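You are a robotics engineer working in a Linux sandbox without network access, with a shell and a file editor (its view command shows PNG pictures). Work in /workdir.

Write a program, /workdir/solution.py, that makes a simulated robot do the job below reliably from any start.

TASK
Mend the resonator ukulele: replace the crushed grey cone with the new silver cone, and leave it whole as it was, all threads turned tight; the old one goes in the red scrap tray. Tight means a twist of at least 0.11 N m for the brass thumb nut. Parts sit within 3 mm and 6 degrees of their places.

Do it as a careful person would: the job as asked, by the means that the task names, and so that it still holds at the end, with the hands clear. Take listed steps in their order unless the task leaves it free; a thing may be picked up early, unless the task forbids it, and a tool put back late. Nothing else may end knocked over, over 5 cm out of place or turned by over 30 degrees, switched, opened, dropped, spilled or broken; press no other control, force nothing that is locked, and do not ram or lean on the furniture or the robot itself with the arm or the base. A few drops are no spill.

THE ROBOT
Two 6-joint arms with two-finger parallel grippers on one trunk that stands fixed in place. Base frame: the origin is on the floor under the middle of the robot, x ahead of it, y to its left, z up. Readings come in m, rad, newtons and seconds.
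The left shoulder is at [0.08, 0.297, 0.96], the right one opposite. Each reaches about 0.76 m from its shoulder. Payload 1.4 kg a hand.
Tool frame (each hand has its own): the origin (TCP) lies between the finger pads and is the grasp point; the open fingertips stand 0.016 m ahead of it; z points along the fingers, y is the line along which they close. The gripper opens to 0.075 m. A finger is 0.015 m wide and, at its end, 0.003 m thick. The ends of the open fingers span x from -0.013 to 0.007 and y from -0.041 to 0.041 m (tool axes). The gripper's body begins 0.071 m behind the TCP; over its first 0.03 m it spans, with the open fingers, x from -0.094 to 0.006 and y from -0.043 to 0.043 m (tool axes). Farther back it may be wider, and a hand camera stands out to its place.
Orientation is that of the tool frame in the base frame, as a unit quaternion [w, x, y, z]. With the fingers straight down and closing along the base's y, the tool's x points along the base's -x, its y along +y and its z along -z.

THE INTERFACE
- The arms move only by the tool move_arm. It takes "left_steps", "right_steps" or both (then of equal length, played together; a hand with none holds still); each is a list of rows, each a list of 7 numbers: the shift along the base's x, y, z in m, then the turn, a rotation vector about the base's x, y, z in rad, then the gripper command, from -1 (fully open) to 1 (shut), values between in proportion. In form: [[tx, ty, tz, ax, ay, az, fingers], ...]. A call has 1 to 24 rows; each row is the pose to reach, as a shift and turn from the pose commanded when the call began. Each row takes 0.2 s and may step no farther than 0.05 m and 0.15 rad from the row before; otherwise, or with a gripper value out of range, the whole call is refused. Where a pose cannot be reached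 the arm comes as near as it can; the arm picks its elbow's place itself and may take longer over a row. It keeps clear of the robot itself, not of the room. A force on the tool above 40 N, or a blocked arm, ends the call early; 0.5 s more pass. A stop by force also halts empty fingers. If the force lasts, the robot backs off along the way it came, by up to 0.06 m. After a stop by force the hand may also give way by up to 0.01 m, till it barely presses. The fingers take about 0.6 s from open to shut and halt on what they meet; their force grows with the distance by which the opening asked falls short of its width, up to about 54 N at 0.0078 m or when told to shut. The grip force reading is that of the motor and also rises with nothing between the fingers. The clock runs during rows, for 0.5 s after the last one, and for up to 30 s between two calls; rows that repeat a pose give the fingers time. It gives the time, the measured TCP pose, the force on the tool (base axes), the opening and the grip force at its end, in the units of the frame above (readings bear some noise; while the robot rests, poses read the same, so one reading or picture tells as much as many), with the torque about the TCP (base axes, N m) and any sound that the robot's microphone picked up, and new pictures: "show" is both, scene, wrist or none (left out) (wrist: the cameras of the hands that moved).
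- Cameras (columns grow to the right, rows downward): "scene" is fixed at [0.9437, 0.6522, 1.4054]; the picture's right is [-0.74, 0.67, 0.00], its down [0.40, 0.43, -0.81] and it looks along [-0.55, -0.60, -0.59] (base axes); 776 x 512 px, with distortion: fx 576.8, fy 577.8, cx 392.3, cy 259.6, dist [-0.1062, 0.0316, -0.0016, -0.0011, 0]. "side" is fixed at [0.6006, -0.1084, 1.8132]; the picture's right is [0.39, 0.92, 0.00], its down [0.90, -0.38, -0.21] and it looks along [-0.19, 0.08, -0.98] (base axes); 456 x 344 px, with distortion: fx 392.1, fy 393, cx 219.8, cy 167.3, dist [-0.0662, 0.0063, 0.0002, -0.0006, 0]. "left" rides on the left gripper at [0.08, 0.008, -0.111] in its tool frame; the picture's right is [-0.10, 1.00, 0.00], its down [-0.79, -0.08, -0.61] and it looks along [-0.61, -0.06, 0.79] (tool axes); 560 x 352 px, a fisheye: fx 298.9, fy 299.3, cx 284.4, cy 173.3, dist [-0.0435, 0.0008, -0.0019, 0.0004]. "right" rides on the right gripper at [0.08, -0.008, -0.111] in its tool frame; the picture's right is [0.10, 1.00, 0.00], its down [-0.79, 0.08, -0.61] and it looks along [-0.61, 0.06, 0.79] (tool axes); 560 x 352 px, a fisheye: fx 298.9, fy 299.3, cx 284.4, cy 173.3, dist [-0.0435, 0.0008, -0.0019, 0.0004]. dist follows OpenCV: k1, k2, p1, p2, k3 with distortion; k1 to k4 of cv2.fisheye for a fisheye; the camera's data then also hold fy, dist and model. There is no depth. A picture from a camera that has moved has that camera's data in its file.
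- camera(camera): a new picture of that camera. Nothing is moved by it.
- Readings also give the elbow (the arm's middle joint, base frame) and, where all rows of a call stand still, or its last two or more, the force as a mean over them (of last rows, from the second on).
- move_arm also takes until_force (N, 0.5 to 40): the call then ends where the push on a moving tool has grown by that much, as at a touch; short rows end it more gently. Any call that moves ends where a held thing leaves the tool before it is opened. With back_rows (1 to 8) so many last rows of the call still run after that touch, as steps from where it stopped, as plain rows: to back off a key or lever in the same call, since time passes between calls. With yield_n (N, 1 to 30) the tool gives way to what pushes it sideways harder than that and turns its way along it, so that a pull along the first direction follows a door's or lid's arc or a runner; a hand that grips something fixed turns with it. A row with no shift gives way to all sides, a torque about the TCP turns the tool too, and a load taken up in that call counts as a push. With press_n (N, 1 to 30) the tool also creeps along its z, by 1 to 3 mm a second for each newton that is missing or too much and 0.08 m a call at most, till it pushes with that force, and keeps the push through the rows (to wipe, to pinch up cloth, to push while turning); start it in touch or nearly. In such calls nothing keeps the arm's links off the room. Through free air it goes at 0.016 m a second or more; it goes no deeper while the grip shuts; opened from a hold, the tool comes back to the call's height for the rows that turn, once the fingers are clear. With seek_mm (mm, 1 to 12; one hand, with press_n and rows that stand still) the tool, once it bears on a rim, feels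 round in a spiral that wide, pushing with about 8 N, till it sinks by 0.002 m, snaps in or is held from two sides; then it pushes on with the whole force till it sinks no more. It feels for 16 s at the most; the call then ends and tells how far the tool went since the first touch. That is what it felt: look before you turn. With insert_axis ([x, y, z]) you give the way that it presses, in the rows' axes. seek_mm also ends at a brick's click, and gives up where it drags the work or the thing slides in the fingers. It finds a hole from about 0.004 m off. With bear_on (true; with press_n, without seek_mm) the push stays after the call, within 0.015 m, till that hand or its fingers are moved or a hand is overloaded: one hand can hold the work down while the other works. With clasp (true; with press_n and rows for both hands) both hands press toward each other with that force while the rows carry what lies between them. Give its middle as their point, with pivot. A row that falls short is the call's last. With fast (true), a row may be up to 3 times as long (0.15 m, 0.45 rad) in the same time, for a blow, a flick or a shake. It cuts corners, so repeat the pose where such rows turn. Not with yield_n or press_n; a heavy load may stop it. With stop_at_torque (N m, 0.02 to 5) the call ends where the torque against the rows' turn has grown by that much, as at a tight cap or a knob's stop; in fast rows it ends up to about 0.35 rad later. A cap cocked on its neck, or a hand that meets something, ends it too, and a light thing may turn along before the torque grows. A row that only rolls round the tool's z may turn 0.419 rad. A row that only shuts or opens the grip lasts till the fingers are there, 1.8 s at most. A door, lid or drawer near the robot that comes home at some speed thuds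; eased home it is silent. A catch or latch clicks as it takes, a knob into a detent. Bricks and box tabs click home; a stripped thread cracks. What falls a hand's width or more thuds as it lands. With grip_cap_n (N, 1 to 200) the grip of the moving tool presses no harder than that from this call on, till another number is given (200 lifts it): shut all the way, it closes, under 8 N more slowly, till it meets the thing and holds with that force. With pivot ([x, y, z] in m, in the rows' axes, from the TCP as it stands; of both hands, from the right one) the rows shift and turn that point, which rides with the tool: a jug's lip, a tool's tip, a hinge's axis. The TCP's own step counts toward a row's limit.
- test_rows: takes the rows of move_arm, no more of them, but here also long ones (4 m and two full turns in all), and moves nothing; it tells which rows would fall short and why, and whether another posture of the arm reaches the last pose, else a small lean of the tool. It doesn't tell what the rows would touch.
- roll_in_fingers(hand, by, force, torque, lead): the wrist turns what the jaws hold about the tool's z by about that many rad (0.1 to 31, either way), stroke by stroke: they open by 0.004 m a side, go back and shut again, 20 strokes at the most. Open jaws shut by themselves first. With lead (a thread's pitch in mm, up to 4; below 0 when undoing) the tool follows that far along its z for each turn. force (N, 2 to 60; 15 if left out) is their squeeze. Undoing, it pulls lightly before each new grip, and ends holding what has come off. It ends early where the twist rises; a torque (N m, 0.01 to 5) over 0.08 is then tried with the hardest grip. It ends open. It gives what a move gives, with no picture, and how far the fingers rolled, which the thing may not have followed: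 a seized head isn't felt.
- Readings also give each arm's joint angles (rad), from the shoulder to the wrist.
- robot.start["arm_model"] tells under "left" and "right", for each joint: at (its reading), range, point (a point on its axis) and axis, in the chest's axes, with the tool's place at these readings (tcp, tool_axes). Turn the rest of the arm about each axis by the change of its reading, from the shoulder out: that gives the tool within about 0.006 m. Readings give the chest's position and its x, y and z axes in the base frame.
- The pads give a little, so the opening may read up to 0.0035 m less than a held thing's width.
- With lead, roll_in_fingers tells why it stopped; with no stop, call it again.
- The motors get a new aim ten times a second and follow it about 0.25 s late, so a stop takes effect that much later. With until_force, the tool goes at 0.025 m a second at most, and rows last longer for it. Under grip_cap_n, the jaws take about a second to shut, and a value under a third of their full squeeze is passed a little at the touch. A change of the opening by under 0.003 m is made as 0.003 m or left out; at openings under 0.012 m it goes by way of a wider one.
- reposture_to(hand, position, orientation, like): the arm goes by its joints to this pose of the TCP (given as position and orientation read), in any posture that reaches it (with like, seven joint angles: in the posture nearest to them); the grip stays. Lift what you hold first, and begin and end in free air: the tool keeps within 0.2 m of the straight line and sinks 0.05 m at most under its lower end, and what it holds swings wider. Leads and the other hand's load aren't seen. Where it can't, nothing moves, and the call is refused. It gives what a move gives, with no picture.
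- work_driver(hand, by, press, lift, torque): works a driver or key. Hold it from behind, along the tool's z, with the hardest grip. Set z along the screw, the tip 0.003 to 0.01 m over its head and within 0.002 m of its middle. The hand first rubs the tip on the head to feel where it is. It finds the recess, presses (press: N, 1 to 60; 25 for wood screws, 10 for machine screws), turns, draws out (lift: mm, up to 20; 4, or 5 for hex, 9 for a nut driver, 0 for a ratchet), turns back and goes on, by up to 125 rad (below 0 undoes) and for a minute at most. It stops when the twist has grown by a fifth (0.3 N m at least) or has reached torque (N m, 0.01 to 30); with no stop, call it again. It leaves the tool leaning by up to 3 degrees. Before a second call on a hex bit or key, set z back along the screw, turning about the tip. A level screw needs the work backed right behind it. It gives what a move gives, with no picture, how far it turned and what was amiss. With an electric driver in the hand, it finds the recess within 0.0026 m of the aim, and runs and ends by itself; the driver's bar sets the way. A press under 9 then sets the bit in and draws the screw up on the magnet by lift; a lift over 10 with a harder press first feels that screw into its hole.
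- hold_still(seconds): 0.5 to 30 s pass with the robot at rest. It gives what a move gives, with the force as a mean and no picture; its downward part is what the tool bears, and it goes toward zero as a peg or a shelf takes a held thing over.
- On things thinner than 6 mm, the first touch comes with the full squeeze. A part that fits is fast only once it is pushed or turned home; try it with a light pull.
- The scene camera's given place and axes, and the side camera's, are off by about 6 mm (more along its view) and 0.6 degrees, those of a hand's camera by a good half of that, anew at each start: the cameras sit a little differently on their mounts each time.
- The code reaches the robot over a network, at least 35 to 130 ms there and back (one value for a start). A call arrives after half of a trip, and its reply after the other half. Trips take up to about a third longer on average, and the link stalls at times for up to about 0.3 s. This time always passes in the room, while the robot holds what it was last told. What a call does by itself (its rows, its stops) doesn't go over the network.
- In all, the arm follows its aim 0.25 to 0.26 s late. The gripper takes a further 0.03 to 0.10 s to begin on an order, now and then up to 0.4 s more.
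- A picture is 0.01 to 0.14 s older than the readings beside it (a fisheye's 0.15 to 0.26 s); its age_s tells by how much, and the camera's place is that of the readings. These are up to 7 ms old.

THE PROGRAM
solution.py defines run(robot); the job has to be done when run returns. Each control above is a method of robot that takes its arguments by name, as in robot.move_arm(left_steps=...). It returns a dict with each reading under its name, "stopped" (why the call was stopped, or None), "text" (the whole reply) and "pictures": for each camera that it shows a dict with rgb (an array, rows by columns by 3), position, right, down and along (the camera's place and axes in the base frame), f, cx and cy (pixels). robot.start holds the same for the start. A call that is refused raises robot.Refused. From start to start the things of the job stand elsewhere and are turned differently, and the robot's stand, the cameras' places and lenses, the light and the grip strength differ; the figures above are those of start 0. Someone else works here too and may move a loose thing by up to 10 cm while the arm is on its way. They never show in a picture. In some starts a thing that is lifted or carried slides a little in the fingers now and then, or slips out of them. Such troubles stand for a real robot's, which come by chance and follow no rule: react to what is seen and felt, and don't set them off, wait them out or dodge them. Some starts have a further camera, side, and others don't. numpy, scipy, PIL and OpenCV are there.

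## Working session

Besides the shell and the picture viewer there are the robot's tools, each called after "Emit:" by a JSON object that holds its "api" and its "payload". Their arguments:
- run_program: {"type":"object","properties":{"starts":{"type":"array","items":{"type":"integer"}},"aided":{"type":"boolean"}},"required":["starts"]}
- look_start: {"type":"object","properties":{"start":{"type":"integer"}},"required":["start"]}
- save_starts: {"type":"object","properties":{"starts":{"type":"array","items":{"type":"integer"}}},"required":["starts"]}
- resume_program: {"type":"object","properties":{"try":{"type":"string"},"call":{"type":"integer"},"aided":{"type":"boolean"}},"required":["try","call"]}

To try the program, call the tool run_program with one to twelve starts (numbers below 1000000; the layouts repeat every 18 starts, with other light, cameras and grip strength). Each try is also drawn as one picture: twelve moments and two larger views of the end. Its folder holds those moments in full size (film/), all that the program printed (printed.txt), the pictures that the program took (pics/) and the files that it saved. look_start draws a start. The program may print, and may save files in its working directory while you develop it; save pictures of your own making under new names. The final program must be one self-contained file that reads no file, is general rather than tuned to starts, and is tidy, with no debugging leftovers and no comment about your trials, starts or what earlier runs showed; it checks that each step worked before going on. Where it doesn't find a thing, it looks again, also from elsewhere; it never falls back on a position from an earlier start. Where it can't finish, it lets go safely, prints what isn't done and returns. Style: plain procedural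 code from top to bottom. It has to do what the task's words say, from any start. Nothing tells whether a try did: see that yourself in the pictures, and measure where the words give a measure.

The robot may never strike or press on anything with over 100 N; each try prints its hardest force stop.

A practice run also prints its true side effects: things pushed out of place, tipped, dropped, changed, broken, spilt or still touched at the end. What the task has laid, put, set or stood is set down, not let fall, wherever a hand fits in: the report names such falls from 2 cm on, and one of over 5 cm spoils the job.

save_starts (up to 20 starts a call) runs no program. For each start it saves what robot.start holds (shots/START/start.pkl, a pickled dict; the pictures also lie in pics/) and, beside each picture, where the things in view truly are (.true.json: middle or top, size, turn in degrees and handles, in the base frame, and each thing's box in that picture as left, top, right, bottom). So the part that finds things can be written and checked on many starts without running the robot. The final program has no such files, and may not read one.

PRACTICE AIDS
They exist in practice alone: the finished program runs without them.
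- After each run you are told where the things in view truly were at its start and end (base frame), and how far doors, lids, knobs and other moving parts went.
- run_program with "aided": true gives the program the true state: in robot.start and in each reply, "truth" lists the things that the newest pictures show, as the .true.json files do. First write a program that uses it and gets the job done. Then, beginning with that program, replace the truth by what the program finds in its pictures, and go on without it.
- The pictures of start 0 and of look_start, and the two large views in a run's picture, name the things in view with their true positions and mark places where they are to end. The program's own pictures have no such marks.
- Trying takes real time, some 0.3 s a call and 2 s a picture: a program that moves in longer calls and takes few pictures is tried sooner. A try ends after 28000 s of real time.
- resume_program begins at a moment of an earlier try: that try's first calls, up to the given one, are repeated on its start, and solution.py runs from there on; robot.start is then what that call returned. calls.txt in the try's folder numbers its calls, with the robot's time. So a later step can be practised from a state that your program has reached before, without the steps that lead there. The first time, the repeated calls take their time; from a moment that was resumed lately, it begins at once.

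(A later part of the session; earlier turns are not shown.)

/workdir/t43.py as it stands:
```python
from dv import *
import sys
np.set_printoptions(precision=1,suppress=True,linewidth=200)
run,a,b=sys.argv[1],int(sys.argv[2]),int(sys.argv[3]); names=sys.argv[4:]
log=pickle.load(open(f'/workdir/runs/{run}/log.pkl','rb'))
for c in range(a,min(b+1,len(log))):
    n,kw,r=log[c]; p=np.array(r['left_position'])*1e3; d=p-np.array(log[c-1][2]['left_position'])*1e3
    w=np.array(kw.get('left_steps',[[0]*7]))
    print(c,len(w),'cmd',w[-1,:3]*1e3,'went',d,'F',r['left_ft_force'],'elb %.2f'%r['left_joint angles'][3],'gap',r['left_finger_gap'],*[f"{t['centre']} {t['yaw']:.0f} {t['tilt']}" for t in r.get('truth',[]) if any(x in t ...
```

```bash
cd /workdir && cat src/h_carry.py src/i_nuts.py
```

```text
# ---------------------------------------------------------------- taking and putting

def holds(arm):
    return arm.load is not None and arm.gap > arm.load.shut + 1.2 * MM


def measure_load(arm):
    """Renew how the load sits in the fingers, where it may have slid; whether the newest picture told that."""
    part, tool = arm.load, true_pose(arm)
    if not holds(arm):
        raise Trouble(f'the {part.name} slipped from the fingers')
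    view = hand_view(arm, hide_fingers=part.outline is not NUT)
    spread = np.array([0.5 * MM, 2 * MM, min(2 * MM, part.radius / 20), 2 * DEG, 0.5 * DEG, 0.7 * DEG])
    slides = [level(*TIP) @ twist(np.r_[x * MM, 0, z * MM, 0, pitch * DEG, 0]) @ level(*-TIP)
              for pitch in (0, -7, 7, -15, 15)[:1 if part.outline is NUT else 5] for z in (0, 4) for x in (0, -4, 4)]
    found = best_of(fit(view, part.outline, tool @ slide @ arm.held, spread) for slide in slides)
    note('held', part.name, round(found.share, 2), found.hits, pose=found.pose, was=tool @ arm.held)
    if found.share > 0.45:
        arm.held = inv(tool) @ found.pose
    part.pose = tool @ arm.held
    return found.share > 0.45


def hover(job, arm, part, heading, tilt):
    """Bring the open fingers a little over a part and see afresh where it is."""
    arm.opening = part.width + 12 * MM
    tool = raised(grip_pose(part, heading, tilt), 25 * MM)
    near = norm((aimed_pose(arm) - tool)[:2, 3]) < 12 * MM
    (move if near else travel)(arm, tool, look=True)
    if not sight(job, arm, job.body if part.seated else part):
        raise Trouble(f'the {part.name} is no longer where it was')


def pick(job, arm, part, heading, tilt):
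    """Take a part, lift it clear of what it stood on, and check that it came and came alone."""
    yaw = yaw_of(part.pose)
    hover(job, arm, part, heading, tilt)
    if part.period:
        heading += wrap(yaw_of(part.pose) - yaw)
    tool = grip_pose(part, heading, tilt)
    settle(arm, tool)
    set_fingers(arm, part.shut)
    arm.load, arm.held, arm.came_from = part, inv(true_pose(arm)) @ squared_to(part, heading), tool
    arm.held[1, 3] = 0
    note('shut', part.name, arm.gap, arm.reply[arm.side + '_finger_force'], pose=true_pose(arm), was=tool)
    if not holds(arm):
        arm.load = None
        raise Trouble(f'the fingers missed the {part.name}')
    was_seated, part.seated = part.seated, False
    move(arm, raised(tool, 2 * part.depth + 5 * MM if was_seated else 15 * MM), 6 * MM, look=True)
    truth(part.name)
    if was_seated and holds(arm):
        sight(job, arm, job.body)
        note('lifted', pose=part.pose, was=job.body.pose @ part.seat)
        if (inv(job.body.pose @ part.seat) @ part.pose)[2, 3] < part.depth + 2 * MM:
            move(arm, tool, 6 * MM)
            arm.load, part.seated = None, True
            raise Trouble(f'the {part.name} is not free')
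    measure_load(arm)
    under_beam = BEAM_FRONT + part.radius + 8 * MM - part.pose[0, 3]
    if under_beam > 0:
        move(arm, level(under_beam, 0, 0) @ aimed_pose(arm), 0.01)


def first_placing(job, arm, goals, keyed=False):
    """The first of the goals at which the hand can put its load, turned as suits it."""
    heights = height_map(job, arm.load)
    for spare in (1, 0):
        for goal in goals:
            turned = placing(arm, arm.load, arm.held, goal, keyed, heights, spare)
            if turned is not None:
                return turned
    raise Trouble(f'there is no place in reach for the {arm.load.name}')


def has_moved(job, arm, base):
    """Look past the load, from one side and the other, for a thing that it hides; whether that has been moved."""
    was, tool, shoulder = base.pose, at_cruise(aimed_pose(arm)), level(*arm.pivots[0])
    for turn in np.array([12, -12, 22, -22]) * DEG * (1 if arm.side == 'left' else -1):
        travel(arm, shoulder @ level(0, 0, 0, turn) @ inv(shoulder) @ tool, look=True)
        if sight(job, arm, base, 0.13):
            return norm((base.pose - was)[:2, 3]) > 8 * MM or abs(wrap(yaw_of(base.pose) - yaw_of(was))) > 3 * DEG
    raise Trouble(f'the {base.name} is no longer where it was')


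def bring_over(job, arm, base, seat, keyed=False):
    """Carry the load to just over its seat in the body or the tray; gives the seat, turned as suits the hand."""
    part = arm.load
    for _ in range(3):
        turned = inv(base.pose) @ first_placing(job, arm, [base.pose @ seat], keyed)
        travel(arm, at_cruise(base.pose @ turned @ inv(arm.held)), look=True)
        measured = measure_load(arm)
        if sight(job, arm, base) or not has_moved(job, arm, base):
            break
    else:
        raise Trouble(f'the {base.name} does not stay where it is')
    move(arm, at_cruise(base.pose @ turned @ inv(arm.held)))
    move(arm, raised(base.pose @ turned, part.depth + max(part.depth + 4 * MM, 12 * MM)) @ inv(arm.held), look=True)
    measured |= measure_load(arm)
    if not sight(job, arm, base) and base is job.body:
        raise Trouble('the body is no longer where it was')
    if not measured and base is job.body and part.outline is not NUT:
        raise Trouble(f'the {part.name} sits badly in the fingers')
    return turned


def off_seat(job, arm, seat):
    """How the load lies off its seat in the newest picture, as a pose in the seat's frame."""
    if arm.load.outline is not CONE:  # the well's edge would be taken for the cone's
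        measure_load(arm)
    sight(job, arm, job.body)
    off = inv(job.body.pose @ seat) @ true_pose(arm) @ arm.held
    note('OFF', arm.reply[arm.side + '_ft_force'], pose=off)
    return off


def stir(arm, goal, off):
    """Bearing lightly on a rim, feel round the goal in shrinking circles, wide enough for the joints' play."""
    too_hard = (arm.reply[arm.side + '_ft_force'][2] - 2.5) * 0.4 * MM
    rise = np.clip(too_hard - max(0, off[2, 3] - arm.load.depth), -3 * MM, 3 * MM)
    centre = goal @ level(*-0.7 * off[:2, 3], rise, -yaw_of(off) * bool(arm.load.period)) @ inv(goal) @ aimed_pose(arm)
    sizes, along = np.interp(range(21), [0, 2, 6, 19, 20], [0.4, 1, 1, 0.15, 0]), rot(UP * heading_of(centre))
    follow(arm, [level(*along @ [4 * np.sin(1.05 * k), 6 * np.cos(1.05 * k), 0] * size * MM) @ centre
                 for k, size in enumerate(sizes)], look=True)


def press_home(job, arm, seat):
    """Lower the load by sight onto its stud, pin or well, stir it till it drops in, and press it down."""
    part = arm.load
    entry = min(part.depth, 6 * MM)
    for _ in range(3):
        for rise in (7 * MM, 4 * MM, 2.5 * MM, MM - entry):
            nudge(arm, raised(job.body.pose @ seat, part.depth + rise) @ inv(arm.held), look=True)
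            off = off_seat(job, arm, seat)
        for _ in range(5):
            if off[2, 3] < part.depth - entry / 2 or norm(off[:2, 3]) > 6 * MM:
                break
            stir(arm, job.body.pose @ seat, off)
            off = off_seat(job, arm, seat)
        if off[2, 3] < part.depth - entry / 2 and norm(off[:2, 3]) < entry:
            move(arm, raised(true_pose(arm), -off[2, 3] - 3 * MM), 6 * MM, look=True)
            off = off_seat(job, arm, seat)
            truth(part.name)
            if holds(arm) and off[2, 3] < entry / 2 and norm(off[:2, 3]) < entry:
                return
        move(arm, raised(true_pose(arm), part.depth + 12 * MM - off[2, 3]), 3 * MM, look=True)
        measure_load(arm)
    raise Trouble(f'the {part.name} does not go into its seat')


def release(arm):
    """Open the fingers, rise a little, and take a picture."""
    part = arm.load
    part.pose = true_pose(arm) @ arm.held
    set_fingers(arm, part.width + 12 * MM)
    arm.load = None
    move(arm, raised(aimed_pose(arm), 35 * MM), 0.015, look=True)
    truth(part.name)


def lower_onto(arm, goal):
    tool = goal @ inv(arm.held)
    follow(arm, [raised(tool, rise * MM) for rise in (20, 8, 2, -2, -4)])
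    release(arm)


def set_aside(job, arm):
    """Put the load on a free place on the table."""
    part = arm.load
    spot = first_placing(job, arm, free_spots(job, arm, part))
    travel(arm, raised(spot, 45 * MM) @ inv(arm.held), look=True)
    measure_load(arm)
    check_spot(job, arm, part, spot)
    lower_onto(arm, spot)
    if not sight(job, arm, part):
        raise Trouble(f'the {part.name} does not lie where it was put')


def fetch(job, arm, part, goals, keyed=False, tilts=TILTS):
    """Find a part and take it with a grip that suits one of the goals."""
    thing = job.body if part.seated else part
    try:
        grip = choose_grip(job, arm, part, goals(), keyed, tilts)
        locate(job, arm, thing, wrap(grip.heading - bearing(arm, part.pose[:3, 3])), min(grip.tilt, 25 * DEG))
    except Trouble:
        locate(job, arm, thing)
    grip = choose_grip(job, arm, part, goals(), keyed, tilts)
    pick(job, arm, part, grip.heading, grip.tilt)


def let_go(job):
    """Leave both hands empty and clear of the work, with whatever they held set down."""
    for arm in (job.left, job.right):
        for _ in range(3):
            if holds(arm):
                try:
                    move(arm, at_cruise(aimed_pose(arm)), 0.01)
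                    set_aside(job, arm)
                except Trouble as trouble:
                    note('let go:', trouble)
        if holds(arm):
            travel(arm, arm.came_from)
        elif arm.load:
            arm.load.pose = level(*(true_pose(arm) @ arm.held)[:2, 3], TABLE, yaw_of(true_pose(arm) @ arm.held))
        arm.load = None
        set_fingers(arm, min(0.075, arm.gap + 10 * MM), grip_cap_n=200)
        move(arm, at_cruise(aimed_pose(arm)))


# ---------------------------------------------------------------- turning the thumb nuts

PITCH, NUT_TIGHT, NUT_FREE = 0.8 * MM, 2 * MM, 7 * MM


def stud_pose(job, nut, heading, tilt, height=4 * MM):
    return pinch_pose(apply(job.body.pose, [*nut.seat[:2, 3], height]), heading, tilt)


def swing_step(tilt):
    """Radians a row in a quick stroke: fewer where the wrist goes round a wider circle."""
    return min(0.435, 0.435 * np.sqrt(0.079 / (0.044 + 0.2 * np.sin(tilt))))


def choose_swing(job, arm, nut):
    """The tilt at which strokes round a stud turn its nut fastest, and the headings between which they go."""
    heights, ahead, best = height_map(job, nut), bearing(arm, (job.body.pose @ nut.seat)[:3, 3]), None
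    for tilt in np.arange(10, 46, 5) * DEG:
        if not usable(arm, stud_pose(job, nut, ahead, tilt), nut, heights):
            continue
        ends = [ahead, ahead]
        for k, step in enumerate((-4 * DEG, 4 * DEG)):
            while clears(arm, tool := stud_pose(job, nut, ends[k] + step, tilt), 24 * MM, heights) and \
                    in_reach(arm, tool):
                ends[k] += step
        span = ends[1] - ends[0]
        rate = (span - 1.2 * swing_step(tilt)) / (2 * span / swing_step(tilt) + 3) * (1 - tilt / 3)
        if span > 45 * DEG and (best is None or rate > best.rate):
            best = SimpleNamespace(tilt=tilt, ahead=ahead, low=ends[0], high=ends[1], rate=rate)
    if best is None:
        raise Trouble('a stud is out of reach')
    note('swing', round(best.tilt / DEG), round((best.low - ahead) / DEG), round((best.high - ahead) / DEG))
    return best


def arc(job, nut, swing, start, end, step, height=4 * MM):
    """Poses that turn the hand about a stud's axis."""
    headings = np.linspace(start, end, int(abs(end - start) / step) + 2)[1:]
    return [stud_pose(job, nut, heading, swing.tilt, height) for heading in headings]


def heading_now(arm, swing):
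    return swing.ahead + wrap(heading_of(aimed_pose(arm)) - swing.ahead)


def spin(job, arm, nut, swing, height, goal):
    """Turn a nut from one height toward another by quick strokes, for as long as the fingers keep finding it.

    The strokes bear down on the nut, so that a loose one stays on its stud.
    """
    start, end = (swing.low, swing.high) if goal > height else (swing.high, swing.low)
    rise = PITCH * (swing.high - swing.low - 1.2 * swing_step(swing.tilt)) / (2 * np.pi)
    for k, foot in enumerate(np.arange(height, goal, np.copysign(rise, goal - height))):
        grip = np.interp(foot, [NUT_TIGHT, NUT_FREE], [3.5 * MM, 6.5 * MM])
        back = arc(job, nut, swing, heading_now(arm, swing), start, swing_step(swing.tilt), grip)
        forth = arc(job, nut, swing, start, end, swing_step(swing.tilt), 3.5 * MM)
        squeeze = 8 * MM if goal > height and k == 0 else 12 * MM
        try:
            follow(arm, back + forth, [23 * MM] * len(back) + [squeeze] * len(forth), fast=True)
        except Trouble:
            break
        if not squeeze + 1.2 * MM < arm.gap < 17.5 * MM:
            break
    note('spun', k + 1, arm.gap, arm.reply[arm.side + '_finger_force'], arm.reply[arm.side + '_ft_force'])


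def tighten(job, arm, nut, swing):
    """Turn a nut slowly till it twice in a row stops the wrist; whether it did."""
    stops = 0
    for _ in range(int(4 * np.pi / (swing.high - swing.low)) + 2):
        start = min(swing.high, heading_now(arm, swing) + 1.2) if stops else swing.high
        back = arc(job, nut, swing, heading_now(arm, swing), start, swing_step(swing.tilt))
        follow(arm, back, [23 * MM] * len(back), fast=True, grip_cap_n=200)
        follow(arm, back[-1:] * 4, [0.0] * 4, grip_cap_n=35)
        if not 12 * MM < arm.gap < 17.5 * MM:
            break
        follow(arm, arc(job, nut, swing, start, max(swing.low, start - 3.1), 0.135), stop_at_torque=0.18)
        turned = start - heading_now(arm, swing)
        note('tighten', round(turned, 2), bool(arm.reply['stopped']), arm.gap, arm.reply[arm.side + '_finger_force'])
        stops = stops + 1 if arm.reply['stopped'] and (stops == 0 or turned < 0.7) else int(bool(arm.reply['stopped']))
        if stops == 2:
            break
    set_fingers(arm, 23 * MM, grip_cap_n=200)
    return stops == 2


def nut_height(job, arm, nut):
    """How high a nut's foot stands over the deck in the newest picture; None if its stud is bare."""
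    view, seat = hand_view(arm), job.body.pose @ nut.seat
    found = max((fit(view, NUT, raised(seat, rise * MM), freedom(0.3, 4, 0.1, 0.01), (4, 3, 2, 2))
                 for rise in (-5, -2.5, 0)), key=lambda found: found.hits)
    height = (inv(job.body.pose) @ found.pose)[2, 3]
    note('nut height', round(found.share, 2), found.hits, round(height / MM, 1))
    truth('nut', 'body')
    if found.share < 0.45 or not -MM < height < NUT_FREE + 2.5 * MM:
        return None
    if nut.bias is None:  # the first picture shows the nut as it is when tight
        nut.bias = np.clip(height - NUT_TIGHT, -1.5 * MM, 1.5 * MM)
    return height - nut.bias


def look_at_stud(job, arm, nut, swing):
    """Swing back over a stud with open fingers and measure how high its nut stands."""
    if norm((aimed_pose(arm) - stud_pose(job, nut, heading_now(arm, swing), swing.tilt))[:3, 3]) < 8 * MM:
        back = arc(job, nut, swing, heading_now(arm, swing), swing.ahead, swing_step(swing.tilt))
        follow(arm, back, [23 * MM] * len(back), fast=True)
    hover(job, arm, nut, swing.ahead, swing.tilt)
    height = nut_height(job, arm, nut)
    if height is None:
        nut.seated = False
        raise Trouble('a thumb nut is not on its stud')
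    return height


def unscrew(job, arm, nut):
    """Undo a nut till it stands loose on its stud, and lift it off."""
    locate(job, arm, job.body)
    swing = choose_swing(job, arm, nut)
    for batch in range(5):
        height = look_at_stud(job, arm, nut, swing)
        if batch and height > NUT_FREE - (0.3 + 0.4 * batch) * PITCH:
            return pick(job, arm, nut, swing.ahead, swing.tilt)
        settle(arm, stud_pose(job, nut, swing.ahead, swing.tilt))
        spin(job, arm, nut, swing, np.clip(height, NUT_TIGHT, NUT_FREE - PITCH), NUT_FREE + 0.8 * PITCH)
    raise Trouble('a thumb nut does not come loose')


def screw_on(job, nut):
    """Set a nut on its stud and turn it tight."""
    arm = job.left
    if nut.seated:
        locate(job, arm, job.body)
    swing = choose_swing(job, arm, nut)
    if nut.seated:
        height = look_at_stud(job, arm, nut, swing)
        settle(arm, stud_pose(job, nut, swing.ahead, swing.tilt))
    else:
        fetch(job, arm, nut, lambda: [job.body.pose @ nut.seat], tilts=[swing.tilt, *TILTS])
        press_home(job, arm, bring_over(job, arm, job.body, nut.seat))
        tool = aimed_pose(arm)
        about = level(*(true_pose(arm) @ arm.held)[:3, 3])
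        turns = np.linspace(0, max(-1.0, swing.low - heading_now(arm, swing)), 6)[1:]
        follow(arm, [about @ level(0, 0, 0, turn) @ inv(about) @ tool for turn in turns], fast=True)
        set_fingers(arm, 23 * MM)
        arm.load, nut.seated, height = None, True, NUT_FREE - PITCH
        place(job, job.body, job.body.pose)
    for _ in range(3):
        if height > NUT_TIGHT + PITCH:
            spin(job, arm, nut, swing, height, NUT_TIGHT)
        tight = tighten(job, arm, nut, swing)
        height = look_at_stud(job, arm, nut, swing)
        if tight and height < NUT_TIGHT + 2 * PITCH:
            return
        settle(arm, stud_pose(job, nut, swing.ahead, swing.tilt))
    raise Trouble('a thumb nut does not turn tight')
```

```bash
cd /workdir && cat src/y_run.py src/z_dev.py build.py; cat nt; ls runs | tail -20
```

```text
# ---------------------------------------------------------------- the job

def look_over(job):
    """Find the body, the tray and the new cone, map the table, and keep a place free for the plate."""
    arm = job.left
    park(job.right)
    if not arm.ready:
        prepare_arm(job, arm)
    views = table_views(arm)
    seen = fixed_views(job)
    for thing in (job.tray, job.new_cone):
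        if thing.pose is None:
            thing.pose = next(iter(likely_poses(job, seen + views, thing, [TABLE])), None)
    if not job.new_cone.seated:
        locate(job, arm, job.new_cone)
    locate(job, arm, job.body)
    map_table(job, views)
    if job.plate.seated:
        job.kept = choose_grip(job, arm, job.plate, free_spots(job, arm, job.plate)).goal
    truth('cone', 'plate', 'tray')


def take_off(job, part):
    """Take a nut, the plate or the bridge off the body and set it on the table."""
    arm = job.left
    if not part.seated:
        locate(job, arm, part)
        if part.pose[2, 3] < TABLE + 15 * MM:
            return
    if part.seated and part.outline is NUT:
        unscrew(job, arm, part)
    else:
        if part is job.plate:
            travel(arm, look_pose(arm, job.kept[:3, 3], height=CRUISE + 0.03), look=True)
            check_spot(job, arm, part, job.kept)
        fetch(job, arm, part, lambda: free_spots(job, arm, part))
    set_aside(job, arm)


def tray_seat(job, arm):
    """The place for the crushed cone in the tray's frame: a little toward the arm from the middle of its floor."""
    x, y, _ = apply(inv(job.tray.pose), arm.pivots[0])
    return level(*np.clip([x / 40, y / 40], -8 * MM, 8 * MM), 4 * MM)


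def in_tray(job):
    middle = (inv(job.tray.pose) @ job.old_cone.pose)[:3, 3]
    return not job.old_cone.seated and abs(middle[:2]).max() < 23 * MM and middle[2] < 12 * MM


def scrap_old_cone(job):
    """Lay the crushed cone in the tray, with the arm that needs to lean less for it."""
    cone, leans = job.old_cone, {}
    if job.tray.pose is None:
        locate(job, job.left, job.tray)
    for arm in (job.left, job.right):
        try:
            lean = choose_grip(job, arm, cone, [job.tray.pose @ tray_seat(job, arm)]).tilt
            leans[arm.side] = max(lean, 35 * DEG)
        except Trouble:
            leans[arm.side] = np.inf
    arm, idle = (job.left, job.right) if leans['left'] < leans['right'] + DEG else (job.right, job.left)
    park(idle)
    if not arm.ready:
        prepare_arm(job, arm)
    locate(job, arm, job.tray)
    fetch(job, arm, cone, lambda: [job.tray.pose @ tray_seat(job, arm)])
    seat = bring_over(job, arm, job.tray, tray_seat(job, arm))
    lower_onto(arm, job.tray.pose @ seat)
    locate(job, arm, job.tray)
    if not (sight(job, arm, cone) and in_tray(job)):
        raise Trouble('the crushed cone does not lie in the tray')
    park(job.right)


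def put_back(job, part):
    """Seat the new cone, the bridge or the plate in the body, and check by a picture that it sits right."""
    arm, body, keyed = job.left, job.body, bool(part.period)
    fetch(job, arm, part, lambda: [body.pose @ part.seat], keyed)
    press_home(job, arm, bring_over(job, arm, body, part.seat, keyed))
    release(arm)
    sight(job, arm, body)
    seat = body.pose @ part.seat
    outline, spread = (HUB, freedom(2, 0.2, 0.01, 0.01)) if part is job.new_cone else (part.outline, freedom(2, 2, 1, 2))
    found = fit(hand_view(arm), outline, seat, spread, (6, 4, 2, 2))
    off = untwist(inv(seat) @ found.pose)
    note('seated', part.name, round(found.share, 2), pose=found.pose, was=seat)
    if found.share < 0.5 or norm(off[:3]) > 3 * MM or norm(off[3:]) > 4 * DEG:
        raise Trouble(f'the {part.name} does not sit right')
    part.seated = True
    place(job, body, body.pose)
    if part is job.new_cone:
        job.bridge.seat[:2, 3] = off[:2]


def finish(job):
    park(job.left)
    park(job.right)


def list_steps(job):
    return [('look over the table', look_over),
            *[(f'take off thumb nut {k + 1}', take_off, nut) for k, nut in enumerate(job.nuts)],
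            ('take off the cover plate', take_off, job.plate),
            ('take off the bridge', take_off, job.bridge),
            ('lay the crushed cone in the tray', scrap_old_cone),
            ('seat the new cone', put_back, job.new_cone),
            ('put the bridge back', put_back, job.bridge),
            ('put the cover plate back', put_back, job.plate),
            *[(f'screw on thumb nut {k + 1}', screw_on, nut) for k, nut in enumerate(job.nuts)],
            ('draw the hands back', finish)]


def attempt(job, step, *parts):
    """Do a step; after a mishap, free the hands, look the table over and do the step afresh."""
    for tries in range(4):
        try:
            if tries:
                let_go(job)
                look_over(job)
            return step(job, *parts)
        except (Trouble, job.robot.Refused) as trouble:
            note('TROUBLE', trouble)
            if tries == 3:
                raise


def run(robot):
    job = make_job(robot)
    steps = list_steps(job)
    for k, (_, step, *parts) in enumerate(steps):
        try:
            attempt(job, step, *parts)
        except (Trouble, robot.Refused) as trouble:
            print(f'Stopped: {trouble}. Not done:', '; '.join(words for words, *_ in steps[k:]))
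            let_go(job)
            return


# ================================================================ development only
import pickle, time, sys
np.set_printoptions(precision=1, suppress=True, linewidth=170)
REC = None
def mmdeg(T): x = untwist(T); return np.r_[x[:3] * 1e3, np.degrees(x[3:])].round(1)
def note(*a, pose=None, was=None):
    s = ' '.join(map(str, a))
    if pose is not None: s += ' ' + str(mmdeg(pose if was is None else inv(was) @ pose))
    print('  #%d t%.0f' % (len(REC.log) - 1, REC.clock) if REC else '', s)
def truth(*names):
    r = next((r for _, _, r in REC.log[::-1] if r.get('truth')), {})
    out = []
    for t in r.get('truth', []):
        if any(n in t['name'] for n in names): out.append(' '.join(map(str, (t['name'].split()[-1], t.get('centre'), t.get('yaw'), t.get('tilt') or '', t.get('foot_top_z')[0]))))
    if out: print('        TRUE', ' | '.join(out))
def packed(r):
    return {**r, 'pictures': {n: {**{k: v for k, v in p.items() if k != 'rgb'}, 'png': cv2.imencode('.png', p['rgb'])[1]} for n, p in r.get('pictures', {}).items()}}
class Rec:
    def __init__(s, robot): s._r = robot; s.start = robot.start; s.Refused = robot.Refused; s.log = [('start', {}, robot.start)]; s.clock = 0
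    def __getattr__(s, n):
        f = getattr(s._r, n)
        def g(**kw):
            try: r = f(**kw)
            except s.Refused as e:
                print('REFUSED', n, e); s.log.append((n, kw, {'refused': str(e)})); raise
            s.log.append((n, kw, packed(r))); s.clock = r.get('clock', s.clock)
            ex = [l for l in r['text'].split('\n') if not l.startswith(('left_', 'right_', 'clock', 'chest', 'left joints', 'right joints'))]
            if r.get('stopped') or (ex and n != 'camera'): print('  #%d t%.0f' % (len(s.log) - 1, s.clock), 'REPLY', r.get('stopped'), ex)
            return r
        return g
    def dump(s):
        for n, kw, r in s.log:
            for p in r.get('pictures', {}).values():
                if 'rgb' in p: p['png'] = cv2.imencode('.png', p.pop('rgb'))[1]
        pickle.dump(s.log, open('log.pkl', 'wb'))
def checkpoint(job, k):
    robot = job.robot; keep = (job.left.reply, job.right.reply)
    job.robot = job.left.robot = job.right.robot = job.left.reply = job.right.reply = None
    pickle.dump((len(robot.log) - 1, job), open('step%02d.pkl' % k, 'wb'))
    job.robot = job.left.robot = job.right.robot = robot; job.left.reply, job.right.reply = keep
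def load_log(run):
    log = pickle.load(open(f'/workdir/runs/{run}/log.pkl', 'rb'))
    for n, kw, r in log:
        for p in r.get('pictures', {}).values():
            if 'png' in p: p['rgb'] = cv2.imdecode(p.pop('png'), 1)
    return log
def load_job(run, k, robot=None):
    call, job = pickle.load(open(f'/workdir/runs/{run}/step%02d.pkl' % k, 'rb')); log = load_log(run)[:call + 1]
    job.robot = job.left.robot = job.right.robot = robot
    job.left.reply = job.right.reply = next(r for _, _, r in log[::-1] if 'clock' in r)
    for p in job.parts: p.shut = max(0, p.width - 8 * MM); p.outline = next(o for o in (NUT, PLATE, BRIDGE, CONE, CRUSHED_CONE) if o.shape == p.outline.shape)
    if robot: robot.log[:] = log; robot.start = log[0][2]
    return job
def run(robot):
    global REC
    robot = REC = Rec(robot); t0 = time.time()
    import io; real_out = sys.stdout; buf = sys.stdout = io.StringIO()
    try:
        if RESUME:
            import glob
            def far(d):
                j = pickle.load(open(d + '/step%02d.pkl' % RESUME[1], 'rb'))[1]
                return norm(j.left.read[:3, 3] - robot.start['left_position']) + norm(j.right.read[:3, 3] - robot.start['right_position'])
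            d = min((f.rsplit('/', 1)[0] for f in glob.glob(f'/workdir/runs/{RESUME[0]}*/step%02d.pkl' % RESUME[1])), key=far); print('resumed from', d, far(d))
        job = load_job(d.split('/')[-1], RESUME[1], robot) if RESUME else make_job(robot)
        steps = list_steps(job); k = 90
        for k in range(RESUME[1] if RESUME else 0, min(LAST + 1, len(steps))):
            checkpoint(job, k); print('STEP', k, steps[k][0], 'call', len(robot.log) - 1, 't', robot.clock, 'real %.0f' % (time.time() - t0))
            try: attempt(job, *steps[k][1:]) if RETRY else steps[k][1](job, *steps[k][2:])
            except (Trouble, robot.Refused) as e:
                print('GAVE UP', e); RETRY and let_go(job); break
        else:
            checkpoint(job, k + 1); print('END call', len(robot.log) - 1, 't', robot.clock, 'real %.0f' % (time.time() - t0))
            if EXTRA: exec(open('/workdir/' + EXTRA).read(), {**globals(), 'job': job})
    finally:
        robot.dump(); sys.stdout = real_out; open('notes.txt', 'w').write(buf.getvalue())
        print('\n'.join(l[:150] for l in buf.getvalue().split('\n') if any(w in l for w in ('TROUBLE', 'GAVE', 'END', 'REFUSED'))))
"""build.py [dev] [last=N] [resume=run:step] [extra=file]"""
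import sys, glob, re
o = dict(a.split('=') if '=' in a else (a, 1) for a in sys.argv[1:])
s = ''.join(open(f).read() for f in sorted(glob.glob('/workdir/src/[a-y]_*.py')))
if 'dev' in o:
    r = o.get('resume'); r = (r.split(':')[0], int(r.split(':')[1])) if r else None
    s += open('/workdir/src/z_dev.py').read() + f"LAST = {o.get('last', 99)}\nRESUME = {r!r}\nRETRY = {'noretry' not in o}\nEXTRA = {o.get('extra')!r}\n"
    if r:
        import pickle
        for f in sorted(glob.glob(f'/workdir/runs/{r[0]}*/step%02d.pkl' % r[1])): print(f.split('/')[3], 'resume at call', pickle.load(open(f, 'rb'))[0])
else:
    s = re.sub(r'(?m)^ *(if [^:\n]*: )?(note|truth)\(.*\n', '', s)
compile(s, 'solution.py', 'exec'); open(o.get('out', '/workdir/solution.py'), 'w').write(s); print(s.count('\n'), 'lines')
#!/bin/bash
# nt RUN_startS [fromstep] [tostep]
awk -v a=${2:-0} -v b=${3:-99} '/^STEP/{s=$2} s>=a&&s<=b' /workdir/runs/$1/notes.txt | cut -c1-${W:-170}
019_start7
020_start0
020_start10
020_start13
020_start4
020_start7
021_start1
021_start10
021_start13
021_start4
021_start7
022_start13
023_start13
024_start13
025_start13
026_start1
026_start10
026_start12
026_start4
026_start7
```

```bash
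cd /workdir && W=150 ./nt 026_start7 7 8 | head -150
```

```text
STEP 7 seat the new cone call 172 t 463.9 real 1160
  #172 t464 grip left new cone swing 0 tilt 20 [557.4 154.8 773.3  -0.2  -0.5 -88.3]
  #173 t468 sight new cone 0.8 136 [ 0.2 -0.2 -0.3 -0.  -0.1 -0. ]
  #173 t468 grip left new cone swing 0 tilt 20 [557.4 154.8 773.3  -0.2  -0.5 -88.3]
  #174 t471 sight new cone 0.83 116 [-1.2  1.   0.1  0.2 -0.2  0. ]
  #177 t474 shut new cone 0.0222 40.0 [ 0.1 -1.   1.  -0.  -0.1  0. ]
  #178 t476 held new cone 0.77 101 [ 0.2 -0.3  0.1  0.1 -0.1 -0. ]
  #179 t479 held new cone 0.63 83 [-0.1  0.1  0.2  0.1 -0.1 -0. ]
  #179 t479 sight body 1.0 59 [-1.5  0.6 -0.1  0.1 -0.   0.1]
  #181 t481 held new cone 0.68 89 [ 0.1  0.1  0.1  0.   0.1 -0. ]
  #181 t481 sight body 0.99 86 [-0.6  0.2 -0.1  0.  -0.2 -0. ]
  #182 t483 sight body 1.0 96 [ 0.7 -0.3 -0.   0.  -0.1 -0.2]
  #182 t483 OFF [1.5, -0.1, 0.1] [-0.7  1.2 30.9  0.1  0.1  0.1]
  #183 t484 sight body 1.0 96 [-0.5  0.4  0.8  0.  -0.2  0.2]
  #183 t484 OFF [1.0, -0.7, -0.1] [-0.3  0.3 25.2  0.  -0.  -0.2]
  #184 t485 sight body 1.0 96 [ 0.1  0.2  0.2  0.1 -0.2 -0.1]
  #184 t485 OFF [1.5, -1.1, 0.0] [-0.3  0.3 25.3  0.  -0.1 -0.2]
  #185 t486 sight body 1.0 98 [ 0.6 -1.  -1.2 -0.1 -0.1  0. ]
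  #185 t486 OFF [0.7, -0.6, 1.8] [ 1.  -1.4 24.2 -0.3 -0.4  0. ]
  #186 t492 sight body 1.0 96 [-0.1  0.7  0.5  0.1 -0.2  0. ]
  #186 t492 OFF [-2.8, 0.1, -0.1] [ 0.3  0.2 20.6 -0.1 -0.3  0.3]
  #187 t494 sight body 0.89 126 [ 1.4 -1.5 -4.3 -0.3 -0.1 -0.2]
  #187 t494 OFF [-7.0, 3.2, 21.5] [ 0.3  1.8 14.9 -0.  -0.1  0.9]
  #188 t497 held new cone 0.67 83 [ -0.5  -4.3   0.5 -12.5   0.9  -0.1]
  #189 t499 REPLY None ["left hand out of reach, approached as far as the arm can: row 3 (row 3: the arm can't take that pose from this posture; short
  #189 t499 sight body 1.0 94 [ 0.7  1.9  8.6  0.1 -0.   0. ]
  #189 t499 OFF [-0.8, 0.4, -0.2] [-2.2  1.6 25.5 -1.7  0.1  0.2]
  #190 t500 REPLY None ["left hand out of reach, approached as far as the arm can: row 1 (row 1: the arm can't take that pose from this posture; short
  #190 t500 sight body 1.0 94 [-0.3  0.9 -3.  -0.  -0.1  0.1]
  #190 t500 OFF [-0.1, -0.5, 0.3] [-2.5  2.4 28.8 -1.8  0.   0.2]
  #191 t501 REPLY None ["left hand out of reach, approached as far as the arm can: row 1 (row 1: the arm can't take that pose from this posture; short
  #191 t501 sight body 1.0 94 [-0.7 -1.1  0.   0.  -0.1 -0.1]
  #191 t501 OFF [-1.2, 0.4, -0.7] [-2.4  5.8 25.5 -0.8  0.   0. ]
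  #192 t502 REPLY None ["left hand out of reach, approached as far as the arm can: row 1 (row 1: the arm can't take that pose from this posture; short
  #192 t502 sight body 1.0 94 [ 0.4  2.8  2.7  0.4 -0.3  0.2]
  #192 t502 OFF [-0.6, 0.8, 0.6] [-2.3  6.3 25.2 -0.9 -0.  -0. ]
  #193 t503 REPLY None ["left hand out of reach, approached as far as the arm can: row 4 (row 4: the arm can't take that pose from this posture; short
  #193 t503 held new cone 0.77 98 [-0.1 -0.9  0.2  0.4 -0.3 -0. ]
  #194 t504 REPLY None ["left hand out of reach, approached as far as the arm can: row 1 (row 1: the arm can't take that pose from this posture; short
  #194 t504 sight body 1.0 95 [-0.1 -1.3 -2.3  0.1 -0.2 -0.1]
  #194 t504 OFF [-0.2, -1.4, 0.1] [-2.3  7.  32.4 -0.4 -0.4 -0. ]
  #195 t505 REPLY None ["left hand out of reach, approached as far as the arm can: row 1 (row 1: the arm can't take that pose from this posture; short
  #195 t505 sight body 1.0 95 [-0.1  0.3  0.1  0.1 -0.1  0. ]
  #195 t505 OFF [0.2, 0.5, -0.3] [-2.3  6.1 33.1 -0.7 -0.4 -0. ]
  #196 t506 REPLY None ["left hand out of reach, approached as far as the arm can: row 1 (row 1: the arm can't take that pose from this posture; short
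  #196 t506 sight body 1.0 94 [-0.6  0.3 -0.3  0.1 -0.2  0.1]
  #196 t506 OFF [-0.7, 0.0, 0.0] [-2.3  5.6 33.6 -0.9 -0.4 -0. ]
  #197 t507 REPLY None ["left hand out of reach, approached as far as the arm can: row 1 (row 1: the arm can't take that pose from this posture; short
  #197 t507 sight body 1.0 95 [ 0.   1.   1.9  0.5 -0.3  0. ]
  #197 t507 OFF [-1.0, 0.3, 0.5] [-2.2  7.  27.4 -0.2 -0.4 -0.1]
  #198 t508 held new cone 0.74 94 [ 0.1  0.1  0.1  0.  -0.1  0. ]
  #198 t508 TROUBLE the new cone does not go into its seat
  #199 t509 REPLY None ["left hand out of reach, approached as far as the arm can: row 1 (row 1: the arm can't take that pose from this posture; short
  #199 t509 let go: the arm did not get where it was sent
  #200 t510 REPLY None ["left hand out of reach, approached as far as the arm can: row 2 (row 2: the arm can't take that pose from this posture; short
  #200 t510 let go: the arm did not get where it was sent
  #201 t511 REPLY None ["left hand out of reach, approached as far as the arm can: row 2 (row 2: the arm can't take that pose from this posture; short
  #201 t511 let go: the arm did not get where it was sent
  #202 t512 REPLY None ["left hand out of reach, approached as far as the arm can: row 1 (row 1: the arm can't take that pose from this posture; short
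  #202 t512 TROUBLE the arm did not get where it was sent
  #203 t513 REPLY None ["left hand out of reach, approached as far as the arm can: row 2 (row 2: the arm can't take that pose from this posture; short
  #203 t513 let go: there is no place in reach for the new cone
  #204 t514 REPLY None ['left hand out of reach, approached as far as the arm can: row 2 (row 2: joint 4 at its end (1 is at the shoulder); short by 0
  #204 t514 let go: there is no place in reach for the new cone
  #205 t515 let go: there is no place in reach for the new cone
  #221 t546 sight new cone 0.26 42 [ 1.1  1.1 -2.5  0.6 -0.1  0. ]
  #222 t547 sight new cone 0.56 86 [ 0.2 -1.5 -9.8  0.1  0.2 -0.6]
  #223 t549 sight body 1.0 83 [ 0.4 -3.9 -3.7 -0.1 -0.2 -0. ]
        TRUE cone [0.465, 0.35, 0.758] -98.0  0.74 | plate [0.355, 0.035, 0.755] -132.0  0.74 | cone [0.407, -0.257, 0.762] -132.0  0.744 | tray [0.41
  #223 t549 grip left new cone swing 0 tilt 20 [557.4 155.  773.   -0.2  -0.1 -88.4]
  #224 t550 sight new cone 0.58 99 [-0.1  0.1 -1.9 -0.   0.1 -0. ]
  #224 t550 grip left new cone swing 0 tilt 20 [557.4 155.  773.   -0.2  -0.1 -88.4]
  #225 t552 sight new cone 0.58 80 [-0.  -0.4 -0.5  0.1  0.   0. ]
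  #228 t556 shut new cone 0.0158 0.0 [-0.1  0.3 -0.2  0.1 -0.   0.1]
  #228 t556 TROUBLE the fingers missed the new cone
  #243 t584 sight new cone 0.57 96 [ 1.6  0.6  0.6 -0.1  0.   0. ]
  #244 t585 sight body 0.99 80 [-1.8  0.  -0.   0.  -0.2  0.2]
        TRUE cone [0.465, 0.35, 0.758] -98.0  0.74 | plate [0.355, 0.035, 0.755] -132.0  0.74 | cone [0.407, -0.257, 0.762] -132.0  0.744 | tray [0.41
  #244 t585 grip left new cone swing 0 tilt 20 [557.4 156.8 773.   -0.1  -0.1 -88.1]
  #245 t587 sight new cone 0.59 102 [ 1.1 -0.3  0.   0.  -0.1 -0. ]
  #245 t587 grip left new cone swing 0 tilt 20 [557.4 156.8 773.   -0.1  -0.1 -88.1]
  #246 t589 sight new cone 0.54 75 [-0.3 -0.1 -0.8 -0.1  0.1  0. ]
  #249 t592 shut new cone 0.0157 0.0 [1.2 0.6 1.4 0.1 0.2 0.2]
  #249 t592 TROUBLE the fingers missed the new cone
GAVE UP the fingers missed the new cone
```

```bash
cd /workdir && W=150 ./nt 026_start10 5 9 | grep -v "calibrate\|likely" | head -90; grep STEP runs/026_start*/notes.txt | awk '{print $1,$2,$(NF-4),$(NF-2)}' | cut -d/ -f2- | tr '\n' ';'
```

```text
STEP 5 take off the bridge call 117 t 347.2 real 796
  #117 t347 grip left bridge swing 45 tilt 10 [498.  92. 740.   0.   0.   0.]
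  #118 t350 sight body 1.0 143 [-0.5  0.3 -1.  -0.2 -0.3  0.3]
  #118 t350 grip left bridge swing 45 tilt 10 [498.  92. 740.   0.   0.   0.]
  #119 t352 sight body 1.0 136 [ 0.3 -0.7 -0.6 -0.3 -0.5 -0.1]
  #122 t355 shut bridge 0.0029 58.7 [ 0.2 -0.3 -0.8  0.   0.1 -0. ]
        TRUE bridge [0.357, 0.137, 0.828] -74.0 1 0.819
  #123 t357 sight body 1.0 132 [ 0.   0.2  0.8 -0.3 -0.5 -0. ]
  #123 t357 lifted [ 0.7  0.2 14.3  0.3  0.4  0. ]
  #123 t357 held bridge 0.89 42 [-0.   0.5 -0.1  1.7 -0.  -0.1]
  #124 t360 held bridge 0.98 45 [ 0.   0.1 -0.2 -0.4 -0.  -0. ]
  #124 t360 spot bridge 97 of 184 green 97
        TRUE bridge [0.503, 0.089, 0.748] -115.0  0.74
  #127 t364 sight bridge 0.92 66 [ 0.5  1.3  1.4  0.2  0.1 -0.1]
STEP 6 lay the crushed cone in the tray call 127 t 364.4 real 840
  #127 t364 grip left crushed cone swing 0 tilt 30 [ 329.4 -204.3  744.     0.     0.     3. ]
  #127 t364 grip right crushed cone swing 0 tilt 20 [ 329.1 -214.2  744.     0.     0.     3. ]
  #129 t369 sight tray 0.95 76 [ 4.3  2.6  7.9 -0.6 -0.6 -1.7]
  #129 t369 grip left crushed cone swing 0 tilt 30 [ 333.3 -201.3  751.8   -0.6   -0.6    1.3]
  #130 t373 sight body 1.0 118 [-0.1  0.7 -0.9 -0.3 -0.3  0.5]
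  #130 t373 grip left crushed cone swing 0 tilt 30 [ 333.3 -201.3  751.8   -0.6   -0.6    1.3]
  #131 t375 sight body 1.0 75 [ 0.2 -0.5  0.5  0.  -0.3 -0.1]
  #134 t378 shut crushed cone 0.022 52.2 [-0.6 -0.4  0.9  0.  -0.1 -0.1]
  #135 t381 sight body 0.98 43 [ 1.1  0.4  0.4 -0.2 -0.2 -0.4]
  #135 t381 lifted [ -1.   -1.   51.8   0.3  -0.1 135.3]
  #135 t381 held crushed cone 0.64 54 [ 0.1 -0.6  1.1 -0.5  0.1 -0. ]
  #136 t384 held crushed cone 0.89 75 [-0.   0.1 -0.2  0.1 -0.  -0. ]
  #136 t384 sight tray 0.62 10 [ 0.4  0.  -0.  -0.  -0.   0.5]
  #137 t386 sight tray 0.93 40 [-0.2  2.  -1.4  0.1  0.  -0.6]
  #139 t389 held crushed cone 0.88 74 [-0.1 -0.1  0.  -0.   0.  -0. ]
  #139 t389 sight tray 0.9 36 [ 0.3 -1.4  1.1 -0.4  0.   0.4]
  #143 t396 sight tray 0.96 76 [-0.9  0.3 -0.  -0.2 -0.1  0.1]
  #143 t396 sight crushed cone 0.97 104 [-0.4 -1.   0.5 -1.1  0.6 -0. ]
STEP 7 seat the new cone call 144 t 396.4 real 907
  #144 t396 grip left new cone swing 0 tilt 10 [350.7 138.9 773.9  -0.3  -0.  -74.2]
  #145 t402 sight new cone 0.91 129 [ 0.4 -0.2  0.6  0.3  0.  -0. ]
  #145 t402 grip left new cone swing 0 tilt 10 [350.7 138.9 773.9  -0.3  -0.  -74.2]
  #146 t404 sight new cone 0.91 116 [-0.8 -1.1 -0.5  0.7  0.1 -0. ]
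  #149 t407 shut new cone 0.0224 57.7 [ 0.  -0.8  0.   0.1  0.3  0.1]
  #150 t409 held new cone 0.79 88 [ 0.6 -0.4  0.5  0.5 -0.7 -0. ]
  #151 t412 held new cone 0.7 77 [ 0.1  0.1 -0.1 -0.2  0.  -0. ]
  #151 t412 sight body 1.0 38 [-0.4  0.5 -0.   0.  -0.2 -0.2]
  #153 t415 held new cone 0.75 82 [-0.1  0.1  0.2  0.1 -0.1 -0. ]
  #153 t415 sight body 1.0 42 [-0.5  0.2 -0.2 -0.  -0.1 -0. ]
  #154 t416 sight body 1.0 44 [ 0.2 -1.  -0.5 -0.3 -0.3  0.1]
  #154 t416 OFF [-0.3, 0.1, 0.1] [-0.2 -0.3 31.3  0.3 -0.4  0.2]
  #155 t417 sight body 1.0 45 [-0.4  0.4  0.4 -0.2 -0.4  0.1]
  #155 t417 OFF [-1.4, 0.8, 0.4] [ 0.3 -0.4 26.9  0.1 -0.5 -0.4]
  #156 t419 sight body 1.0 44 [ 0.1 -0.1  0.  -0.3 -0.4 -0.1]
  #156 t419 OFF [-0.7, 0.0, 0.2] [ 0.6 -0.2 26.5  0.  -0.1 -0.1]
  #157 t420 sight body 1.0 38 [ 0.4 -0.5 -0.2 -0.3 -0.5 -0. ]
  #157 t420 OFF [-0.2, -0.7, 0.4] [ 0.1 -0.2 19.4  0.1  0.1 -0.1]
  #158 t422 sight body 1.0 77 [-0.6 -0.7 -0.4 -0.  -0.4  0.3]
  #158 t422 OFF [-1.8, 0.5, 10.1] [ 0.4 -0.6  0.7  0.4  0.2 -0.4]
  #160 t425 sight body 1.0 99 [ 0.6  0.4  1.1 -0.1 -0.3 -0.2]
  #160 t425 seated new cone 0.53 [ 0.1  1.1  0.   0.  -0.  -0. ]
STEP 8 put the bridge back call 160 t 424.6 real 971
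  #161 t427 sight bridge 0.92 78 [-1.8 -1.2 -0.2  0.  -0.   0.4]
  #161 t427 TROUBLE the bridge cannot be taken where it is to go
  #176 t455 sight body 0.99 137 [-0.3  0.4 -0.3 -0.1 -0.2  0.1]
        TRUE cone [0.357, 0.137, 0.792] -148.0  0.774 | plate [0.528, 0.274, 0.755] -92.0  0.74 | cone [0.34, -0.202, 0.762] -107.0  0.744
  #177 t457 sight bridge 0.93 76 [ 1.1 -0.1  0.2  0.  -0.1  0.2]
  #177 t457 TROUBLE the bridge cannot be taken where it is to go
  #192 t485 sight body 0.99 133 [-0.5  0.4  0.5 -0.2 -0.2  0.1]
        TRUE cone [0.357, 0.137, 0.792] -148.0  0.774 | plate [0.528, 0.274, 0.755] -92.0  0.74 | cone [0.34, -0.202, 0.762] -107.0  0.744
  #193 t487 sight bridge 0.91 74 [-0.   0.2 -0.1 -0.  -0.1 -0.3]
  #193 t487 TROUBLE the bridge cannot be taken where it is to go
  #208 t515 sight body 0.98 132 [ 0.1 -0.2 -0.1 -0.1 -0.2 -0. ]
        TRUE cone [0.357, 0.137, 0.792] -148.0  0.774 | plate [0.528, 0.274, 0.755] -92.0  0.74 | cone [0.34, -0.202, 0.762] -107.0  0.744
  #209 t517 sight bridge 0.91 74 [-0.5 -0.6 -0.1 -0.  -0.1 -0.3]
  #209 t517 TROUBLE the bridge cannot be taken where it is to go
GAVE UP the bridge cannot be taken where it is to go
026_start1/notes.txt:STEP 0 0 0;026_start1/notes.txt:STEP 1 22 73.5;026_start1/notes.txt:STEP 2 50 155.4;026_start1/notes.txt:STEP 3 87 266.5;026_start1/notes.txt:STEP 4 123 373.7;026_start1/notes.txt:STEP 5 134 396.4;026_start1/notes.txt:STEP 6 144 414.7;026_start1/notes.txt:STEP 7 160 447.5;026_start1/notes.txt:STEP 8 178 481.0;026_start1/notes.txt:STEP 9 194 504.4;026_start1/notes.txt:STEP 10 210 529.7;026_start1/notes.txt:STEP 11 251 632.8;026_start1/notes.txt:STEP 12 297 759.0;026_start1/notes.txt:STEP 13 332 842.6;026_start10/notes.txt:STEP 0 0 0;026_start10/notes.txt:STEP 1 22 75.9;026_start10/notes.txt:STEP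 2 50 158.7;026_start10/notes.txt:STEP 3 78 242.5;026_start10/notes.txt:STEP 4 106 326.6;026_start10/notes.txt:STEP 5 117 347.2;026_start10/notes.txt:STEP 6 127 364.4;026_start10/notes.txt:STEP 7 144 396.4;026_start10/notes.txt:STEP 8 160 424.6;026_start12/notes.txt:STEP 0 0 0;026_start12/notes.txt:STEP 1 22 75.9;026_start12/notes.txt:STEP 2 58 181.3;026_start12/notes.txt:STEP 3 87 264.4;026_start12/notes.txt:STEP 4 116 349.8;026_start12/notes.txt:STEP 5 127 370.6;026_start12/notes.txt:STEP 6 137 388.9;026_start12/notes.txt:STEP 7 162 449.7;026_start12/notes.txt:STEP 8 182 486.9;026_start12/notes.txt:STEP 9 198 511.8;026_start12/notes.txt:STEP 10 215 541.7;026_start12/notes.txt:STEP 11 260 664.5;026_start12/notes.txt:STEP 12 435 1128.8;026_start12/notes.txt:STEP 13 494 1299.3;026_start4/notes.txt:STEP 0 0 0;026_start4/notes.txt:STEP 1 22 75.6;026_start4/notes.txt:STEP 2 50 159.1;026_start4/notes.txt:STEP 3 78 244.1;026_start4/notes.txt:STEP 4 106 329.0;026_start4/notes.txt:STEP 5 117 350.7;026_start4/notes.txt:STEP 6 127 368.6;026_start4/notes.txt:STEP 7 152 426.5;026_start4/notes.txt:STEP 8 168 451.7;026_start4/notes.txt:STEP 9 184 476.7;026_start4/notes.txt:STEP 10 200 504.7;026_start4/notes.txt:STEP 11 235 589.8;026_start4/notes.txt:STEP 12 270 676.4;026_start4/notes.txt:STEP 13 306 766.2;026_start7/notes.txt:STEP 0 0 0;026_start7/notes.txt:STEP 1 22 72.4;026_start7/notes.txt:STEP 2 59 183.2;026_start7/notes.txt:STEP 3 107 309.6;026_start7/notes.txt:STEP 4 135 392.9;026_start7/notes.txt:STEP 5 146 412.6;026_start7/notes.txt:STEP 6 156 429.6;026_start7/notes.txt:STEP 7 172 463.9;
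```

```bash
cd /workdir && cat pp.py; python3 pp.py 026_start7:185,186,187,188,222,225; python3 t43.py 026_start7 203 208 "new" | cut -c1-200
```

```text
from dv import *
ims=[]
for a in sys.argv[1:]:
    run,cs=a.split(':'); log=load_log(run)
    for c in map(int,cs.split(',')):
        for n,p in log[c][2].get('pictures',{}).items():
            im=p['rgb'].copy()
            if im.shape[1]>560: im=cv2.resize(im,(534,352),interpolation=cv2.INTER_AREA)
            cv2.putText(im,f'{run} {c}',(5,20),0,0.6,(255,0,255),1); ims.append(im)
save('v/a.png',grid(ims,3))
203 2 cmd [-0.1  0.6 17.3] went [-2.6  1.5  3.9] F [1.1, -0.3, 0.1] elb 0.32 gap 0.0221 [0.544, 0.151, 0.851] -121 0
204 2 cmd [-0.1  0.4 13.4] went [-1.8  0.4  6.7] F [-0.5, -0.5, -1.4] elb 0.30 gap 0.0221 [0.542, 0.152, 0.857] -121 0
205 1 cmd [-0.   0.2  6.7] went [-2.1  1.   5.2] F [1.4, -0.1, -1.3] elb 0.28 gap 0.0221 [0.54, 0.153, 0.862] -121 0
206 9 cmd [ -85.6  194.9 -105.8] went [ -82.3  196.8 -100.9] F [0.2, -0.2, 2.1] elb 1.93 gap 0.0221 [0.464, 0.351, 0.763] -97 4
207 3 cmd [0. 0. 0.] went [-0.2  0.1 -1.2] F [-1.2, -0.5, 0.9] elb 1.93 gap 0.0321 [0.465, 0.35, 0.758] -98 0
208 4 cmd [ -0.5  -0.1 106.8] went [ -1.8  -0.5 101.9] F [0.9, 0.7, -0.9] elb 1.76 gap 0.0321 [0.465, 0.35, 0.758] -98 0
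```

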